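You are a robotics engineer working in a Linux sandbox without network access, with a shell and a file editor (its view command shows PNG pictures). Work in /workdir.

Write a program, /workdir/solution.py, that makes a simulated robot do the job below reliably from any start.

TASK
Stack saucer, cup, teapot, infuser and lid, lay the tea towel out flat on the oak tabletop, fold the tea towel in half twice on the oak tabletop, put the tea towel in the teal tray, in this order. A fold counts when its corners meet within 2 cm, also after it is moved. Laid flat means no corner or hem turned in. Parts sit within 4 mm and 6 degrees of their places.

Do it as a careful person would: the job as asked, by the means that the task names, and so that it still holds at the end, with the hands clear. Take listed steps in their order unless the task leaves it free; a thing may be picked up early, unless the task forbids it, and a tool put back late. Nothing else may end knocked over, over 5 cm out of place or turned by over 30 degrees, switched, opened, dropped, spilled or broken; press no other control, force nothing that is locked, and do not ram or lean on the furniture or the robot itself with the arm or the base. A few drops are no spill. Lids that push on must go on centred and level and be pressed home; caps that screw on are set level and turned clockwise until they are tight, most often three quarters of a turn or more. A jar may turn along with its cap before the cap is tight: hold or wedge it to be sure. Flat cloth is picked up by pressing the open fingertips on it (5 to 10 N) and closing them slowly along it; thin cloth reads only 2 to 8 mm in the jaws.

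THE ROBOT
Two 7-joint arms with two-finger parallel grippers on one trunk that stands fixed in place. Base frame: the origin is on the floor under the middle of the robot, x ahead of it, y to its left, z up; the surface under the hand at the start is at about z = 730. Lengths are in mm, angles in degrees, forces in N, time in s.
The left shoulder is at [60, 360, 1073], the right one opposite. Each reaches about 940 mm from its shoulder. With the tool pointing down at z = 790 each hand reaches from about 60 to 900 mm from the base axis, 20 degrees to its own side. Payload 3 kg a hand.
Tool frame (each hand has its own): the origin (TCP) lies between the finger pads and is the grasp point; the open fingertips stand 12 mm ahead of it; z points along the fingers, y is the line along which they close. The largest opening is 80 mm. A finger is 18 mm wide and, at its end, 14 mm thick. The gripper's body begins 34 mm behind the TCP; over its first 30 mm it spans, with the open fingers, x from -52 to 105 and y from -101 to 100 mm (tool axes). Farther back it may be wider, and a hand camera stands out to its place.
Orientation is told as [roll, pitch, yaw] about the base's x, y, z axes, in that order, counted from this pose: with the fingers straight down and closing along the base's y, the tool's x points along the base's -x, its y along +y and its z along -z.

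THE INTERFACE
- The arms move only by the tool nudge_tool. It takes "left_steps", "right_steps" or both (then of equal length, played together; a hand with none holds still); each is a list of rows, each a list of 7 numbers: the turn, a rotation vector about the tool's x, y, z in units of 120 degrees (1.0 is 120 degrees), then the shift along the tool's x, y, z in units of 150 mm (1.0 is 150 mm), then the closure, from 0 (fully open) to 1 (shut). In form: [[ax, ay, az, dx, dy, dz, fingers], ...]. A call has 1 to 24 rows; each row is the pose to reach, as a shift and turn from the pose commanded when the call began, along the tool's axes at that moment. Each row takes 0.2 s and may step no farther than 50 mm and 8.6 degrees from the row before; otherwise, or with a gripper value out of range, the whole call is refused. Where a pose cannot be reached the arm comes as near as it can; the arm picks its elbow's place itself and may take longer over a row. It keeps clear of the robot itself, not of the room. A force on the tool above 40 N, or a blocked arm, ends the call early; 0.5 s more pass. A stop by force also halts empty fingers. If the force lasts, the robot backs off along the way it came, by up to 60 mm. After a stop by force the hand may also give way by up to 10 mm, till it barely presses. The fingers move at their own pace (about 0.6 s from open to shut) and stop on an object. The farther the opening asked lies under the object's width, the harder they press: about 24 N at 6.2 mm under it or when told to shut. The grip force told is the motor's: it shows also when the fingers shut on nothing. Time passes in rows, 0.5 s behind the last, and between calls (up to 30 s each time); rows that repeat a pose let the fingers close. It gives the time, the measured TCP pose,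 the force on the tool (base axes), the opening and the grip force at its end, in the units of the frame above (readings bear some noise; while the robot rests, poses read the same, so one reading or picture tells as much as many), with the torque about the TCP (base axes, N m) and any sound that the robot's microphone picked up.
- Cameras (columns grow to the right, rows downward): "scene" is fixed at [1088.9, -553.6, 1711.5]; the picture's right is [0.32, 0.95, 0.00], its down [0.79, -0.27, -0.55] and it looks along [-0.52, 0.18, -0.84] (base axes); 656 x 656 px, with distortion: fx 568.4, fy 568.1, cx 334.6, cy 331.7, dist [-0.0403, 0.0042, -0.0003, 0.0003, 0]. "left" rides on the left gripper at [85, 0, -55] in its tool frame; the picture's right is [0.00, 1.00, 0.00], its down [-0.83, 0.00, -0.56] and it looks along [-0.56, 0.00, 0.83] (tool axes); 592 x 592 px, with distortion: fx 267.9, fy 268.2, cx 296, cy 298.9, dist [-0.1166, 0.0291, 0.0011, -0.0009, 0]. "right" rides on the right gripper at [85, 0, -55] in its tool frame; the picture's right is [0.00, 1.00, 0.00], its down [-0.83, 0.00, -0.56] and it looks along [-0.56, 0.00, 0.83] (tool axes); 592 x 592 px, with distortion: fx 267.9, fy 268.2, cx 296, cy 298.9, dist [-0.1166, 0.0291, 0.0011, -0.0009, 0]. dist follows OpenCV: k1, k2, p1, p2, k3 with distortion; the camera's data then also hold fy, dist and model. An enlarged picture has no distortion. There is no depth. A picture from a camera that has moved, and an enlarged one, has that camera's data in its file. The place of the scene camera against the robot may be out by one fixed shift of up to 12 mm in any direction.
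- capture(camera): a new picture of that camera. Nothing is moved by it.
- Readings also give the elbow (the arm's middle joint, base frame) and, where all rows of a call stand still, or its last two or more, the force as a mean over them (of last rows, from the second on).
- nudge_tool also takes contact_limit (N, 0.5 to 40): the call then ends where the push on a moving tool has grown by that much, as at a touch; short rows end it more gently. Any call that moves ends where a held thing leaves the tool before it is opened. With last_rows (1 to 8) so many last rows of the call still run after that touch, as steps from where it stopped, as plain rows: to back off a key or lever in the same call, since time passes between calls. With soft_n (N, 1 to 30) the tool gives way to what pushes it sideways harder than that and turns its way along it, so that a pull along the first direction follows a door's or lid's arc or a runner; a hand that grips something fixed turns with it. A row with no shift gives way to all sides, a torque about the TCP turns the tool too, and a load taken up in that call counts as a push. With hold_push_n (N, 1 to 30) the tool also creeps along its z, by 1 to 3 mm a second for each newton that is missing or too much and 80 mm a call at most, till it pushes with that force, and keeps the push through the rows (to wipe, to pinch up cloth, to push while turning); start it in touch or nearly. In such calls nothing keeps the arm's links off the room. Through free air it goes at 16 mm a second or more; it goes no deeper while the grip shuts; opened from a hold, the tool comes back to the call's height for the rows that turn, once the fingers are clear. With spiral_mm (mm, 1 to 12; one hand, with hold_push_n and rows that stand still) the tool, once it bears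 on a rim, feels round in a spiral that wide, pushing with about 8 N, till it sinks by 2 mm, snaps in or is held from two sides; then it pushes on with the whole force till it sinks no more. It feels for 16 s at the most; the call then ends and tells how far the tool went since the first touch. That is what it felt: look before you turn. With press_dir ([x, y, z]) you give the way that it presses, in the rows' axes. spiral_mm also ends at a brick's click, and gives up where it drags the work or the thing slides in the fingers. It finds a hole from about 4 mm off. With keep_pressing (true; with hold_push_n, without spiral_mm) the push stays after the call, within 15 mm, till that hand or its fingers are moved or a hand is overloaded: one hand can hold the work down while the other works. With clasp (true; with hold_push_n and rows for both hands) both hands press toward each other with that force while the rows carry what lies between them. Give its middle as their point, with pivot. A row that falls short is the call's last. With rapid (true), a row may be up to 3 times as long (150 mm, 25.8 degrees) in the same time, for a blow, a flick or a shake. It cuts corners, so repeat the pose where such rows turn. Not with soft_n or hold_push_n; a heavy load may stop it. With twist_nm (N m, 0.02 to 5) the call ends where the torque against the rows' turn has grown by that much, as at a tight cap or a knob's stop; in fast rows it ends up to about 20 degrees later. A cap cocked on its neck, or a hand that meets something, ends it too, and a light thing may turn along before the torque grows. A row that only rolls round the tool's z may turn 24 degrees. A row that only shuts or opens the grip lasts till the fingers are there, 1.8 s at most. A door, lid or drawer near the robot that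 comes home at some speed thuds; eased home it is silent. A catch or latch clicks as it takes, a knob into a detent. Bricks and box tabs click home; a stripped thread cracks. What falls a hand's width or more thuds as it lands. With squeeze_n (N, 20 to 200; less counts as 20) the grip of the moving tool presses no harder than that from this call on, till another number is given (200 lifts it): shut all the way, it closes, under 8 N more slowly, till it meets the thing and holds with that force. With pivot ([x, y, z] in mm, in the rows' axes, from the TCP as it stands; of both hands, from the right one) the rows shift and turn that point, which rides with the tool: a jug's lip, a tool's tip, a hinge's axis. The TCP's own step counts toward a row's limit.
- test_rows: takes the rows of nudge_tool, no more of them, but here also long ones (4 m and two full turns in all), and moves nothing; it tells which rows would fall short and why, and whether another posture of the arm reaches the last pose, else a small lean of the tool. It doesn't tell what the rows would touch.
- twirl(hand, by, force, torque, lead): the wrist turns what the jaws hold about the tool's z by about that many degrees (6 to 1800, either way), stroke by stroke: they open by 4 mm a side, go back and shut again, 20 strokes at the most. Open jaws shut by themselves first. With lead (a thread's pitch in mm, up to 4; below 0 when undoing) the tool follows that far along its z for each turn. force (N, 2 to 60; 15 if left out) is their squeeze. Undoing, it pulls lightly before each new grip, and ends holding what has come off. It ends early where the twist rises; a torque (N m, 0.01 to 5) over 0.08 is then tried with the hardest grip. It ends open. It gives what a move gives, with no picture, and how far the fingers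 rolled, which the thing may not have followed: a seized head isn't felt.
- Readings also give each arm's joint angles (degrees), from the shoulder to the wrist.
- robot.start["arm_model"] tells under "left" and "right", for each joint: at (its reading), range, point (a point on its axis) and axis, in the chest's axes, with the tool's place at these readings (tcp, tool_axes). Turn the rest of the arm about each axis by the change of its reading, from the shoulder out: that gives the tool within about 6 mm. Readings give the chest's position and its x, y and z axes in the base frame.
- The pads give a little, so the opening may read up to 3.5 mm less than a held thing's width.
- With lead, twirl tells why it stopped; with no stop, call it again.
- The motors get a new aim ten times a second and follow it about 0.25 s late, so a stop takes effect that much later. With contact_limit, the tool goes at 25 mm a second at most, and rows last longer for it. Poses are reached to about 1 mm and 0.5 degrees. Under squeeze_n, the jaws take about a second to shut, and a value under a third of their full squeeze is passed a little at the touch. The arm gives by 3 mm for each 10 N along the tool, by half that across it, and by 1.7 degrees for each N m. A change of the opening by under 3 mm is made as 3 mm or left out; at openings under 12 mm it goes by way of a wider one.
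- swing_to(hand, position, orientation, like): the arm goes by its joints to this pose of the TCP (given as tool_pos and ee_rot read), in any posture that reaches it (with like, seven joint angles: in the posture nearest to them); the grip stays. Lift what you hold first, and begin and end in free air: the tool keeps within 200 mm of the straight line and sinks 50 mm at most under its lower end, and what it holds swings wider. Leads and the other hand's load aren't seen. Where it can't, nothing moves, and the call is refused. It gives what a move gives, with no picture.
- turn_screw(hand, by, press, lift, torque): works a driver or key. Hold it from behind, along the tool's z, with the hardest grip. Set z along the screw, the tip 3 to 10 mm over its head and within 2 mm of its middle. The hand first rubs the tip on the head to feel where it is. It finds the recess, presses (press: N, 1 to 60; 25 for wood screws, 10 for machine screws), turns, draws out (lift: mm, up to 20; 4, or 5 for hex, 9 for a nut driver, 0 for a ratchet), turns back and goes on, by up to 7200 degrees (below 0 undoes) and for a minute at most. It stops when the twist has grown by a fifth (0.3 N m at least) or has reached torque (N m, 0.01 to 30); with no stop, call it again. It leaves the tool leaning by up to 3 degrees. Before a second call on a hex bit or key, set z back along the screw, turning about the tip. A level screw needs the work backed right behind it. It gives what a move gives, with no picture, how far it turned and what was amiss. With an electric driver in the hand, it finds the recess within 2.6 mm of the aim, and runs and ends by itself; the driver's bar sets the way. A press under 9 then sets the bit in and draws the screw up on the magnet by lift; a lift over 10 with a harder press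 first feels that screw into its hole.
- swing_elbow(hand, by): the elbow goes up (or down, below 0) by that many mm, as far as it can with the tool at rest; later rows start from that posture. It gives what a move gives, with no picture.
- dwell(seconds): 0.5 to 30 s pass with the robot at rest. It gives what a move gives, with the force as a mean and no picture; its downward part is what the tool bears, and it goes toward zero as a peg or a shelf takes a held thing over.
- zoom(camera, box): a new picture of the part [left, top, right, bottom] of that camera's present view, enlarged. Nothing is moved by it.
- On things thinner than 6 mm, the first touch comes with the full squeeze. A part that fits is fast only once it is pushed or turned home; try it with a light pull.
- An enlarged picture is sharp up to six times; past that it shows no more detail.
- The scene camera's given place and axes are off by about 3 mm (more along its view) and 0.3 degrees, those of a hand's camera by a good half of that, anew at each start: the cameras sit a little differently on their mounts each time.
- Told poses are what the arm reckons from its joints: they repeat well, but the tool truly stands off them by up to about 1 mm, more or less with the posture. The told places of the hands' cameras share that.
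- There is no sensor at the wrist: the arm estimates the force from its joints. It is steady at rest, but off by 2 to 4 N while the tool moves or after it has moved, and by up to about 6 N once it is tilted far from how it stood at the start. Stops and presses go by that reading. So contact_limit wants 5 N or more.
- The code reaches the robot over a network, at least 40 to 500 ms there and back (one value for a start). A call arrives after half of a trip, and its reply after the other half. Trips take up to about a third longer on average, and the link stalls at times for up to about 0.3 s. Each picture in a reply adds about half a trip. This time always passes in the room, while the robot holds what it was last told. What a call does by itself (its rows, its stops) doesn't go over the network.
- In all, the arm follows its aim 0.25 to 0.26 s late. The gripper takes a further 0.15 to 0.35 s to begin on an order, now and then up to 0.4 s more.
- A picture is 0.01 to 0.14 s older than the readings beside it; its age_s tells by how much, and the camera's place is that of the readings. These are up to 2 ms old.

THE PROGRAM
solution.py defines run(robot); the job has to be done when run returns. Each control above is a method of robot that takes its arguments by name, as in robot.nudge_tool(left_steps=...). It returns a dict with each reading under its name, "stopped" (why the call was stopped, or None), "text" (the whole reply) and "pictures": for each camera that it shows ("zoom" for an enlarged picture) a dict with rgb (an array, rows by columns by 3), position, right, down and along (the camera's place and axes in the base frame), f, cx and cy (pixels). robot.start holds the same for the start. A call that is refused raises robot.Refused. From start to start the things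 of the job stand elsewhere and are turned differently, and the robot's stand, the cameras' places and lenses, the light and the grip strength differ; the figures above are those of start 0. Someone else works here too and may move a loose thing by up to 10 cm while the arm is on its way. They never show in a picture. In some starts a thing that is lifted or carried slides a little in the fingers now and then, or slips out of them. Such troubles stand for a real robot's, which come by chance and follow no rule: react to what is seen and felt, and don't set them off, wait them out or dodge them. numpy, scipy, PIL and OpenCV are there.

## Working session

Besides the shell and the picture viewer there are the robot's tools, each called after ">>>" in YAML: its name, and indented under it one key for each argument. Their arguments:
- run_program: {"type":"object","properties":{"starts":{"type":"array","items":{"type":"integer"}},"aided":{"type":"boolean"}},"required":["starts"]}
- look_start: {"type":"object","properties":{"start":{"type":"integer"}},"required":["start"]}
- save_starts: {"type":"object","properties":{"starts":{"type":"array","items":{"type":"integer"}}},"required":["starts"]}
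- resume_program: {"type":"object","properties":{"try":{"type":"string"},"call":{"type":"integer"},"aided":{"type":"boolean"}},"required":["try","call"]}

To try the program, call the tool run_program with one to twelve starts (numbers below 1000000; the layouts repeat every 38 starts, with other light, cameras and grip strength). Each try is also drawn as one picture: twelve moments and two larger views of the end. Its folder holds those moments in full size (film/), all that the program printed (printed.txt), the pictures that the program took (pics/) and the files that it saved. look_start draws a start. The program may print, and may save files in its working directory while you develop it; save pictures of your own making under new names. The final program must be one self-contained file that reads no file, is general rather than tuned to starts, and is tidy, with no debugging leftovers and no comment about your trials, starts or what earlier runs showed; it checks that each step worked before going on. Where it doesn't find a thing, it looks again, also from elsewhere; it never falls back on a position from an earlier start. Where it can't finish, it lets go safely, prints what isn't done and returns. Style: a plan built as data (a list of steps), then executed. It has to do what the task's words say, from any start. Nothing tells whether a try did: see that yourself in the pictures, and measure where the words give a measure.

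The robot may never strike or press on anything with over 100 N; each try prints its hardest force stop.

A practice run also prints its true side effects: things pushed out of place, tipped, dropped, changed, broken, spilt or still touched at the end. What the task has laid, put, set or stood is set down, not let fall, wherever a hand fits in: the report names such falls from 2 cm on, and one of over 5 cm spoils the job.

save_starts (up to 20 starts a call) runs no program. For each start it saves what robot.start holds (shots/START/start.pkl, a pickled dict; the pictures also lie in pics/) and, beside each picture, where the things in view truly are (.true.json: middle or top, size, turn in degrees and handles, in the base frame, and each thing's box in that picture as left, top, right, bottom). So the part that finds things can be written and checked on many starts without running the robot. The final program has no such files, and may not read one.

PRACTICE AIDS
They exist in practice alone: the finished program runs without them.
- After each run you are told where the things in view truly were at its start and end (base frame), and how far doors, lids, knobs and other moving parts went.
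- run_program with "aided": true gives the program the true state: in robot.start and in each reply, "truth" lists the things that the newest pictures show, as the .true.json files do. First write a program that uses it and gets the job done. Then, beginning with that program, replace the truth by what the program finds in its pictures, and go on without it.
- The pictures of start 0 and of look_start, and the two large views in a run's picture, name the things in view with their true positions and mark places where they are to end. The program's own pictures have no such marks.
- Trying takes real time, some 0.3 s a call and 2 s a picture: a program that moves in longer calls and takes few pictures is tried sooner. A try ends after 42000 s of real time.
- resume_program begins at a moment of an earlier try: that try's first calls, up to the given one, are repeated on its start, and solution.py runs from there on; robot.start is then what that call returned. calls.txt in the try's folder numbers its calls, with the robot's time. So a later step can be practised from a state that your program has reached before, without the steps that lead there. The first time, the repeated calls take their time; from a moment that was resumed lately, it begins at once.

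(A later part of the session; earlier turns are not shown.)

```bash
cd /workdir; cat dev/towel.py
```

```text
# ---------------------------------------------------------------- finding corners in the air

DIAGONAL = 456.0


def beside(tip, toward, back, up, lean):
    return tip - bearing(toward) * back + UP * up, tool_axes(toward, lean)


def approach(hand, tip):
    """The heading along which a hand can best reach up to a point in the air."""
    swing = np.interp(norm((tip - SHOULDER[hand])[:2]), (350.0, 550.0, 650.0, 750.0), (80.0, 60.0, 42.0, 36.0))
    return azimuth(hand, tip) + (swing if hand == "right" else -swing)


def looking_poses(hand, tip):
    side = 1.0 if hand == "right" else -1.0
    return [beside(tip, approach(hand, tip) + side * swing, 215.0, 110.0, 85.0) for swing in (22.0, 0.0, -22.0)]


def reaching_poses(tip, toward):
    """Poses that bring the fingers, pointing upward, round a hanging corner from below."""
    return [beside(tip, toward, *place) for place in ((170.0, -30.0, 120.0), (15.0, -40.0, 125.0), (0.0, 20.0, 125.0))]


def legs_to_look(job, hand, tip):
    first, *rest = looking_poses(hand, tip)
    return [{hand: pose} for pose in job.rig.route(hand, job.rig.aim[hand], first, OPEN) + rest]


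def hang_up(job, holder, twist):
    """Lifts the towel clear of the table, to where the other hand can reach its lower end. Gives that place."""
    taker, options = other(holder), []
    for u, v, h in product(np.arange(-200.0, -39.0, 40.0), np.arange(-100.0, 101.0, 40.0), (300.0, 345.0, 390.0)):
        tip = job.table.at(u, v, h)
        if pointing_for_reach(holder, tip + UP * DIAGONAL)[1]:
            room = min(arm_room(job, taker, *pose) for pose in reaching_poses(tip, approach(taker, tip))[:2])
            distance = norm((tip - SHOULDER[taker])[:2])
            options.append((norm(tip - job.table.at(-100.0, -20.0, 300.0)) / 10.0 + lacking(room, 60.0, 5.0)
                            + lacking(130.0, abs(distance - 570.0), 20.0), tip))
    options.sort(key=lambda option: option[0])
    for rank in RANKS[RANKS < len(options)]:
        tip = options[rank][1]
        toward = approach(taker, tip)
        stages = [raised(job, [holder], 300.0), {holder: (tip + UP * DIAGONAL, toward + 180.0 + twist)}]
        reaching = [{taker: pose} for pose in reaching_poses(tip, toward)]
        if job.rig.can(legs_through(job, stages) + legs_to_look(job, taker, tip) + reaching):
            note('station', holder, rank, options[rank][0], job.table.local(tip))
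            convey(job, stages)
            return tip
    raise Failed("no place was found to hang the towel")


def find_lowest_corner(job, hand, guess):
    """Looks at the hanging towel from three sides, and again if it ends far from the guess or not plainly in a corner."""
    for last in (False, True):
        legs, views = legs_to_look(job, hand, guess), []
        if not job.rig.can(legs):
            break
        for part in (legs[:-2], legs[-2:-1], legs[-1:]):
            job.rig.play(part + [{hand: ()}])
            views.append(job.rig.capture(hand))
            note('look', 'low')
        tip, is_corner = lowest_point(views, guess)
        note('lowest', tip, 'low', is_corner, 'length', norm(tip - job.rig.aim[other(hand)][0]))
        if abs(tip[2] - guess[2]) < 110.0 and (is_corner or last):
            return tip, is_corner
        guess = at_height(guess, np.clip(tip[2] - 30.0, guess[2] + 10.0, guess[2] + 170.0))
    raise Failed("the lower end of the hanging towel was not found")


def levelling_legs(job, taker, tip, toward):
    """Legs that swing two hands from one above the other to side by side, with the tools turning downward."""
    holder = other(taker)
    top = job.rig.aim[holder][0]
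    span, legs = np.clip(norm(top - tip) - 70.0, 250.0, 370.0), []
    for share in (1 / 3, 2 / 3, 1.0):
        line = bearing(toward) * np.sin(share * np.pi / 2) + UP * np.cos(share * np.pi / 2)
        middle = at_height((top + tip) / 2, np.interp(share, (0, 1), ((top + tip)[2] / 2, tip[2] + 120.0)))
        legs.append(poses_of({taker: (middle - line * span / 2, toward), holder: (middle + line * span / 2, toward + 180.0)}))
        if share < 1.0:
            legs[-1][taker] = beside(middle - line * span / 2, toward, 0.0, 0.0, 125.0 * (1.0 - share))
    return legs


def take_lowest_corner(job, holder, twist):
    """Hangs the towel from one hand and takes its lowest corner with the other. Gives how far down that hung."""
    rig, taker = job.rig, other(holder)
    tip, is_corner = find_lowest_corner(job, taker, hang_up(job, holder, twist))
    length = norm(tip - rig.aim[holder][0])
    for swing in (0.0, 12.0, -12.0, 24.0, -24.0):
        toward = approach(taker, tip) + swing
        poses, levelling = reaching_poses(tip, toward), levelling_legs(job, taker, tip, toward)
        if min(arm_room(job, taker, *pose) for pose in poses) > 10.0 and rig.can([{taker: pose} for pose in poses] + levelling):
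            break
    else:
        raise Failed("the hand does not get to the hanging corner")
    rig.move(taker, *poses[:2])
    rig.move(taker, poses[2], (), (None, None, 0.0), step=22.0)
    note('air', swing, rig.width(taker), 'held', rig.capture(taker))
    if not job.holds(taker):
        rig.move(taker, (None, None, OPEN), *poses[1::-1], looking_poses(taker, tip)[1])
        raise Failed("the hanging corner was not gripped")
    if not rig.play(levelling, step=40.0) or not all(map(job.holds, HANDS)):
        raise Failed("the towel slipped out of the fingers")
    note('level', 'held')
    job.cornered = job.cornered | {taker} if is_corner else job.cornered - {taker}
    return length


def hand_over(job, keeper):
    """Brings both hands close together high above the table and lets one of them go."""
    rig, hand, path = job.rig, other(keeper), ((0.0, 630.0),)
    lays = lays_over(job, np.arange(-260.0, -19.0, 40.0), np.arange(-100.0, 121.0, 40.0), np.arange(-150.0, -29.0, 20.0), 1.0)
    here = {hand: p for hand, (p, _) in rig.aim.items()}
    costs = sum(norm(p - here[hand]) for hand, (p, _) in lays.stages(250.0, path)[0].items()) / 30.0
    costs += lacking(-job.table.outside(TABLE_HALF, lays.at(0.0, 0.0)), 100.0)
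    convey(job, best_lay(job, "hand the towel over", lays, costs, 250.0, path).stages(250.0, path))
    rig.move(hand, (None, None, OPEN))
    p, axes = rig.aim[hand]
    p = p + unit(p - rig.aim[keeper][0]) * 130.0
    rig.move(hand, (p, leant_for_reach(hand, p, yaw_of(axes))))


# ---------------------------------------------------------------- laying the towel out

SHORT_SPAN = 295.0
FLAT_AT = -78.0
CROWN = ((240.0, 290.0), (232.0, 238.0), (130.0, 182.0), (0.0, 105.0))
SPREAD = ((405.0, 425.0), (400.0, 392.0), (280.0, 320.0), (125.0, 180.0), (50.0, 108.0), (15.0, 62.0), (0.0, 40.0))


def pinching_cost(job, hand, points, spread):
    """A cost for how badly a hand could pinch at points that may turn out so far from these."""
    return (lacking(spare_reach(hand, at_height(points, TABLE_Z + 14.0)), spread)
            + lacking(clear_of_trays(job, points), spread + 30.0)
            + lacking(-job.table.outside(TABLE_HALF, points), spread + 10.0)
            + lacking(clear_of_china(job, points), spread + 70.0))


class Lays:
    """Ways for both hands to lay the towel down, moving square to the line between them with the cloth trailing.

    Each has the middle between the hands at its end, the heading from the left hand to the right one, and each
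    hand's yaw against that line.
    """

    def __init__(self, *fields):
        self.fields = np.broadcast_arrays(*fields)
        self.x, self.y, self.angle, self.side, *self.grips = self.fields

    def __getitem__(self, index):
        return Lays(*(field[index] for field in self.fields))

    def at(self, along, back, h=0.0):
        middle = np.stack([self.x, self.y, np.full_like(self.x, TABLE_Z + h)], -1)
        return middle + bearing(self.angle) * along + bearing(self.angle + 90.0 * self.side) * back

    def onward(self):
        return self.angle - 90.0 * self.side

    def stages(self, span, path):
        return [{hand: (self.at(way * span / 2, back, h), self.angle + grip)
                 for hand, way, grip in zip(HANDS, (-1, 1), self.grips)} for back, h in path]


def lays_over(job, us, vs, angles, side):
    u, v, angle = (x.ravel() for x in np.meshgrid(us, vs, angles))
    return Lays(*job.table.at(u, v).T[:2], job.table.angle + angle, side, 0.0, 0.0)


def best_lay(job, what, lays, costs, span, path):
    """Chooses among lays with their costs, and with yaws that twist the cloth in the fingers little."""
    aim = job.rig.aim
    line = heading(aim["right"][0] - aim["left"][0])
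    reach = sum(lacking(spare_reach(hand, p), -60.0, 20.0)
                for stage in lays.stages(span, path[::3]) for hand, (p, _) in stage.items())
    best = np.argsort(costs + reach)[:120, None, None]
    twists = np.meshgrid(*[np.arange(-90.0, 91.0, 30.0)] * 2)
    lays = Lays(*lays[best].fields[:4], *(yaw_of(aim[hand][1]) - line + twist for hand, twist in zip(HANDS, twists)))
    stages = lays.stages(span, path)
    costs = costs[best] + sum((twist / 20.0) ** 2 for twist in twists) + sum(stage_cost(job, x) for x in stages) / 3
    for hand in HANDS:
        roll = wrist_roll(hand, *stages[0][hand]) - wrist_roll(hand, aim[hand][0], yaw_of(aim[hand][1]))
        costs += IMPOSSIBLE * (np.abs(roll) > 190.0)
    lift = raised(job, HANDS, 200.0)
    return lays[choose(job, what, costs, lambda index: legs_through(job, [lift] + lays[index].stages(span, path)))]


def hang_taut(job, lay, path, longest):
    """Lifts the towel to the start of a path and pulls it taut. Gives how far apart the hands then are."""
    span = norm(job.rig.aim["left"][0] - job.rig.aim["right"][0])
    convey(job, [raised(job, HANDS, 200.0)] + lay.stages(np.clip(span - 15.0, 190.0, longest - 85.0), path[:1]))
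    return stretch(job, longest)


def across_line(pinches, line):
    """Ways to pinch, with a cost where the pleat would not run along a line."""
    return [(cost + 12.0 * np.sin(np.radians(yaw - heading(line))) ** 2, point, yaw) for cost, point, yaw in pinches]


def take_two(job, pairs):
    """Pinches the best of some pairs (cost, tip, tip) with both hands. Tells whether they got to one."""
    options = []
    for cost, *tips in pairs:
        for order in (tips, tips[::-1]):
            line = order[1].point - order[0].point
            ways = {hand: across_line(tip.pinches, line) for hand, tip in zip(HANDS, order)}
            turned = lacking(70.0, abs(wrap(heading(line) - job.table.angle + 90.0)), 4.0)
            lifted = crowding(*(arm_balls(hand, tip.point + UP * 200.0, -UP, heading(line)) for hand, tip in zip(HANDS, order)))
            options += [(cost + more + turned + lifted, poses) for more, poses in press_pairs(job, ways, NIP.gap)]
    try:
        poses = reachable(job, [option for option in options if option[0] < 300.0], NIP.gap)
    except Failed:
        return False
    if not pinch(job, poses, NIP):
        raise Failed("the towel was not gripped by both hands")
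    return True


def take_anywhere(job, outline):
    """Pinches the towel with one hand, at best on a square corner far from its middle."""
    ways = [(cost + abs(tip.angle - 90.0) / 6.0 + (240.0 - norm(tip.point - outline.middle)) / 4.0, point, yaw)
            for tip in outline.tips() for cost, point, yaw in tip.pinches]
    ways += [(110.0, outline.middle, yaw) for yaw in (0.0, 60.0, 120.0)]
    if not pinch(job, reachable(job, [x for hand in HANDS for x in press_poses(job, hand, ways, NIP.gap)], NIP.gap), NIP):
        raise Failed("the towel was not gripped")


def next_corner(lays, keeper, back=165.0):
    """Where the corner a short edge from the keeper's lies, once the towel hung by its diagonal has been trailed."""
    return lays.at(105.0 if keeper == "right" else -105.0, back)


def keeper_cost(job, lays, keeper):
    """The cost of lays if this hand is to keep its corner and the other one is to take the next."""
    hand, corner, touchdown = other(keeper), next_corner(lays, keeper), next_corner(lays, keeper, CROWN[1][0])
    cost = pinching_cost(job, hand, corner, 45.0) + 60.0 * (keeper not in job.cornered)
    cost += lacking(np.minimum(-job.table.outside(TABLE_HALF, touchdown), clear_of_trays(job, touchdown)), 65.0, 5.0)
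    return cost + stage_cost(job, {hand: (corner + UP * 14.0, lays.angle), keeper: lays.stages(440.0, CROWN)[-1][keeper]}) / 2


def crown_lays(job):
    """The ways to trail the towel's two free corners on the table, with their costs."""
    lays = lays_over(job, np.arange(-100.0, 141.0, 20.0), np.arange(-160.0, 61.0, 20.0), np.arange(-135.0, -44.0, 15.0), -1.0)
    costs = np.minimum(*(keeper_cost(job, lays, keeper) for keeper in HANDS))
    costs += np.abs(wrap(lays.angle - job.table.angle + 90.0)) / 10.0
    for (back, h), along in product(CROWN, np.linspace(-230.0, 230.0, 9)):
        hem = lays.at(along, back, h - min(h, 222.0, 380.0 - 1.45 * abs(along)))
        costs += lacking(clear_of_china(job, hem), 35.0, 6.0)
    return lays, costs + sum(lacking(spare_reach(hand, p), -110.0, 12.0) for hand, (p, _) in lays.stages(440.0, CROWN)[-1].items())


def lay_crown(job, lays, costs):
    """Pulls the diagonal taut and trails the corners that hang below it on the table.

    Gives the hand that is to let go, and where the corner next to the other hand should lie.
    """
    lay = best_lay(job, "hang the towel by its diagonal", lays, costs, 450.0, CROWN)
    span = hang_taut(job, lay, CROWN, 475.0) - 8.0
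    note('crown', 'held')
    convey(job, lay.stages(span, CROWN), step=30.0)
    keeper = min(HANDS, key=lambda keeper: keeper_cost(job, lay, keeper))
    return other(keeper), next_corner(lay, keeper)


def take_next_corner(job, hand, place):
    """Lets a hand go and pinches with it the corner that lies near a place."""
    keeper = other(hand)
    p, axes = job.rig.aim[keeper]
    held = at_height(p, TABLE_Z)
    for aside in (0.5, 0.25):
        leant = leant_for_reach(keeper, p, yaw_of(axes), unit(place - held) * aside)
        if job.clearance(p, leant, 0.0, job.posts()) > 20.0 and job.rig.can([{keeper: (p, leant)}]):
            job.rig.move(keeper, (p, leant))
            break
    for grip in (NIP, WIDE_NIP):
        release(job, [hand])
        tips = Outline([job.look(place, 340.0)], job.table).tips()
        note('tips', job.table.local(place), [(job.table.local(tip.point)[:2].astype(int), int(tip.angle)) for tip in tips], 'towel')
        ways = [(cost + norm(tip.point - place) / 4.0 + abs(tip.angle - 90.0) / 4.0, point, yaw)
                for tip in tips if 150.0 < norm(tip.point - held) < 290.0 and norm(tip.point - place) < 110.0 and tip.angle < 125.0
                for cost, point, yaw in across_line(tip.pinches, tip.point - held)]
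        if not ways:
            raise Failed("the towel's next corner did not show")
        if pinch(job, reachable(job, press_poses(job, hand, ways, grip.gap), grip.gap), grip):
            return
    raise Failed("the towel's next corner was not gripped")


def lane(job):
    """The line between the trays, as a place along the table's v, that the towel is best laid along and folded on."""
    vs = np.arange(-120.0, 120.0, 4.0)
    lines = job.table.at(np.linspace(-270.0, 120.0, 14), vs[:, None])
    room = clear_of_trays(job, lines).min(1)
    costs = lacking(room, TOWEL[1] / 2 + 45.0, 20.0) + lacking(room, TOWEL[1] / 2 + 10.0, 1.0)
    costs += creasing_cost(job, job.table.at(FLAT_AT, vs), np.full_like(vs, job.table.angle + 90.0), TOWEL[1]) / 4.0
    return vs[np.argmin(costs)]


def spread(job):
    """Draws the towel by the two held corners onto the table, and lets them drop just past its near edge."""
    middle = lane(job)
    lays = lays_over(job, np.arange(-342.0, -279.0, 12.0), middle + np.arange(-48.0, 25.0, 12.0), -90.0, 1.0)
    u, v, _ = job.table.local(lays.at(0.0, 0.0)).T
    costs = np.abs(u + 318.0) / 2.0 + np.abs(v - middle) / 2.0
    costs += lacking(clear_of_trays(job, job.table.at(-100.0, v)), TOWEL[1] / 2 + 10.0, 3.0)
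    lay = best_lay(job, "spread the towel", lays, costs, 235.0, SPREAD)
    span = hang_taut(job, lay, SPREAD, SHORT_SPAN + 10.0)
    if span > SHORT_SPAN:
        raise Failed("the hands did not have a short edge of the towel")
    note('edge', 'held')
    convey(job, lay.stages(span - 6.0, SPREAD), step=30.0)
    release(job, HANDS)
    job.towel = lay.at(0.0, 200.0)


def slide(job, ways, shift, turned=0.0):
    """Presses on the cloth in one of some ways (a cost, the middle, the yaw) and slides it, turning as well."""
    posts, options = job.posts(), []
    for hand in HANDS:
        for cost, poses in press_poses(job, hand, ways, OPEN):
            p, axes = poses[hand]
            final = turn(UP, turned) @ axes
            if abs(wrist_roll(hand, p + shift, yaw_of(final)) - wrist_roll(hand, p, yaw_of(axes)) - turned) < 120.0:
                options.append((cost + job.pose_cost(hand, p + shift, final, OPEN, posts), poses))
    poses = reachable(job, options, OPEN)
    (hand, (_, axes)), = poses.items()
    press(job, poses, OPEN, 6.5)
    job.rig.move(hand, (job.rig.aim[hand][0] + shift, turn(UP, turned) @ axes), (), step=13.0, swing=7.0,
                 hold_push_n=6.5, press_dir=[float(x) for x in -axes[2]])
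    release(job, [hand], OPEN)


def draw_onto_table(job):
    """Draws the towel by its far end until the near end has come up over the table's edge."""
    outline = see_towel(job)
    note('laid', outline, 'towel')
    u, v, _ = job.table.local(outline.rim).T
    if u.max() < -170.0:
        raise Failed("too little of the towel lay on the table")
    middles = [np.mean([v[band].min(), v[band].max()]) if band.any() else 0.0
               for band in (np.abs(u - u.max() + 60.0) < 30.0, np.abs(u + 240.0) < 20.0)]
    end = np.median(u[(u > u.max() - 90.0) & (np.abs(v - middles[0]) < 60.0) | (u == u.max())])
    skew = np.clip(np.degrees(np.arctan2(middles[0] - middles[1], max(end + 180.0, 150.0))), -10.0, 10.0)
    point = job.table.at(end - 20.0, middles[0])
    goal = job.table.at(FLAT_AT + TOWEL[0] / 2 - 20.0, np.clip(lane(job), middles[0] - 25.0, middles[0] + 25.0))
    note('draw', skew, job.table.local(point), job.table.local(goal))
    slide(job, [(0.0, point, job.table.angle + skew)], goal - point, -skew)
    job.towel = goal - job.table.u * 180.0


def set_down_cloth(job):
    """Opens the hands, after laying whatever cloth they hold on the free part of the table."""
    holders = sorted((hand for hand in HANDS if job.holds(hand)), key=lambda hand: spare_reach(hand, job.table.at(-100.0, 0.0, 50.0)))
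    release(job, [hand for hand in HANDS if hand not in holders[-1:] and job.rig.gap[hand] < OPEN], OPEN)
    for hand in holders[-1:]:
        job.park(other(hand))
        ends = job.table.grid(200.0, 120.0, 20.0)[:, :, None]
        yaws = yaw_of(job.rig.aim[hand][1]) + np.array([0.0, -60.0, 60.0])
        stages = [{hand: (ends + job.table.u * u + UP * h, yaws)} for u, h in ((160.0, 470.0), (150.0, 330.0), (0.0, 35.0))]
        costs = sum(stage_cost(job, stage) for stage in stages) + norm(ends - job.table.at(-150.0, -20.0)) / 5.0
        costs += lacking(clear_of_china(job, ends), 130.0) + lacking(-job.table.outside(TABLE_HALF, ends), 80.0)
        lift = raised(job, [hand], 300.0)

        def legs_of(index):
            return legs_through(job, [lift] + [candidate(index, costs.shape, stage) for stage in stages])

        job.rig.play(legs_of(choose(job, "set the towel down", costs, legs_of)), step=35.0)
        job.towel = at_height(job.rig.aim[hand][0], TABLE_Z) + job.table.u * 80.0
        release(job, [hand], OPEN)


def short_edges(outline):
    """Pairs of square corners, with costs, that lie a short edge apart on a towel that is mostly open."""
    pairs = []
    for a, b in combinations(outline.tips(), 2):
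        flaws = abs(norm(a.point - b.point) - TOWEL[1]), abs(a.angle - 90.0), abs(b.angle - 90.0)
        depth = abs(np.cross(unit(a.point - b.point), outline.middle - a.point)[2])
        if outline.area > 0.65 * TOWEL.prod() and flaws[0] < 40.0 and max(flaws[1:]) < 22.0 and depth > 145.0:
            pairs.append((sum(flaws) / 2.0, a, b))
    return pairs


def take_short_edge(job):
    """From the towel in one hand or both, gets to both holding the ends of a short edge."""
    holder = max((hand for hand in HANDS if job.holds(hand)), key=lambda hand: hand in job.cornered)
    for count in range(4):
        if job.holds(other(holder)):
            hand_over(job, holder)
        elif job.rig.gap[other(holder)] < OPEN:
            release(job, [other(holder)], OPEN)
            job.park(other(holder))
        length = take_lowest_corner(job, holder, (-70.0, 0.0, 70.0)[job.rounds % 3])
        holder = other(holder)
        if length > 410.0 - 10.0 * count:
            lays, costs = crown_lays(job)
            note('crown cost', costs.min(), sorted(job.cornered))
            if costs.min() < 50.0 + 30.0 * count:
                return take_next_corner(job, *lay_crown(job, lays, costs))
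    raise Failed("the towel did not hang open")


def far_edge(job, outline):
    """The same for the far end of a towel that is nearly flat. Spread by that end, it is turned over."""
    frame, size = outline.box(job.table.angle)
    tips = []
    for side in (-1.0, 1.0):
        point = outline.rim[np.argmin(norm(outline.rim - frame.at(size[0] / 2, side * size[1] / 2)))]
        middle = point - frame.u * 30.0 - frame.v * side * 12.0
        tips.append(Tip(point, 90.0, [(abs(skew) / 4.0, middle, frame.angle + 90.0 + skew) for skew in (0.0, -20.0, 20.0)]))
    nearly_flat = outline.area > 0.85 * TOWEL.prod() and size[0] > size[1] and norm(tips[0].point - tips[1].point) > 215.0
    return [(0.0, *tips)] * bool(nearly_flat)


def open_out(job):
    """One round of getting a short edge into the hands and spreading the towel by it."""
    job.rounds += 1
    if len(job.free_hands()) < 2:
        take_short_edge(job)
    elif job.respread < 2 and (take_two(job, far_edge(job, job.outline))
                               or job.respread == 0 and take_two(job, short_edges(job.outline))):
        job.respread += 1
    else:
        job.respread = 0
        take_anywhere(job, job.outline)
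        take_short_edge(job)
    spread(job)
    draw_onto_table(job)


def lies_flat(job):
    """Looks at the towel from right above and tells whether it lies on the tabletop with nothing turned in."""
    job.outline = see_towel(job, closely=True)
    frame, size = job.outline.box(job.table.angle)
    corners, deepest = job.outline.dents(frame, size)
    note('flat', job.table.local(frame.centre), frame.angle - job.table.angle, size, corners, deepest, 'towel')
    on_top = job.table.outside(TABLE_HALF, job.outline.rim).max() < 6.0 and clear_of_trays(job, job.outline.rim).min() > -6.0
    return on_top and np.all(size > TOWEL - 7.0) and max(corners.max(), deepest) < 10.0


def lay_flat(job):
    """Opens the towel out once, from however it lies or hangs, and checks it."""
    if len(job.failures) > 1 and job.failures[-1] == job.failures[-2]:
        set_down_cloth(job)
    if len(job.free_hands()) == 2:
        release(job, [hand for hand in HANDS if job.rig.gap[hand] < OPEN], OPEN)
        job.outline = job.outline or see_towel(job)
    open_out(job)
    if not lies_flat(job):
        raise Failed("a corner or hem of the towel is turned in")
```

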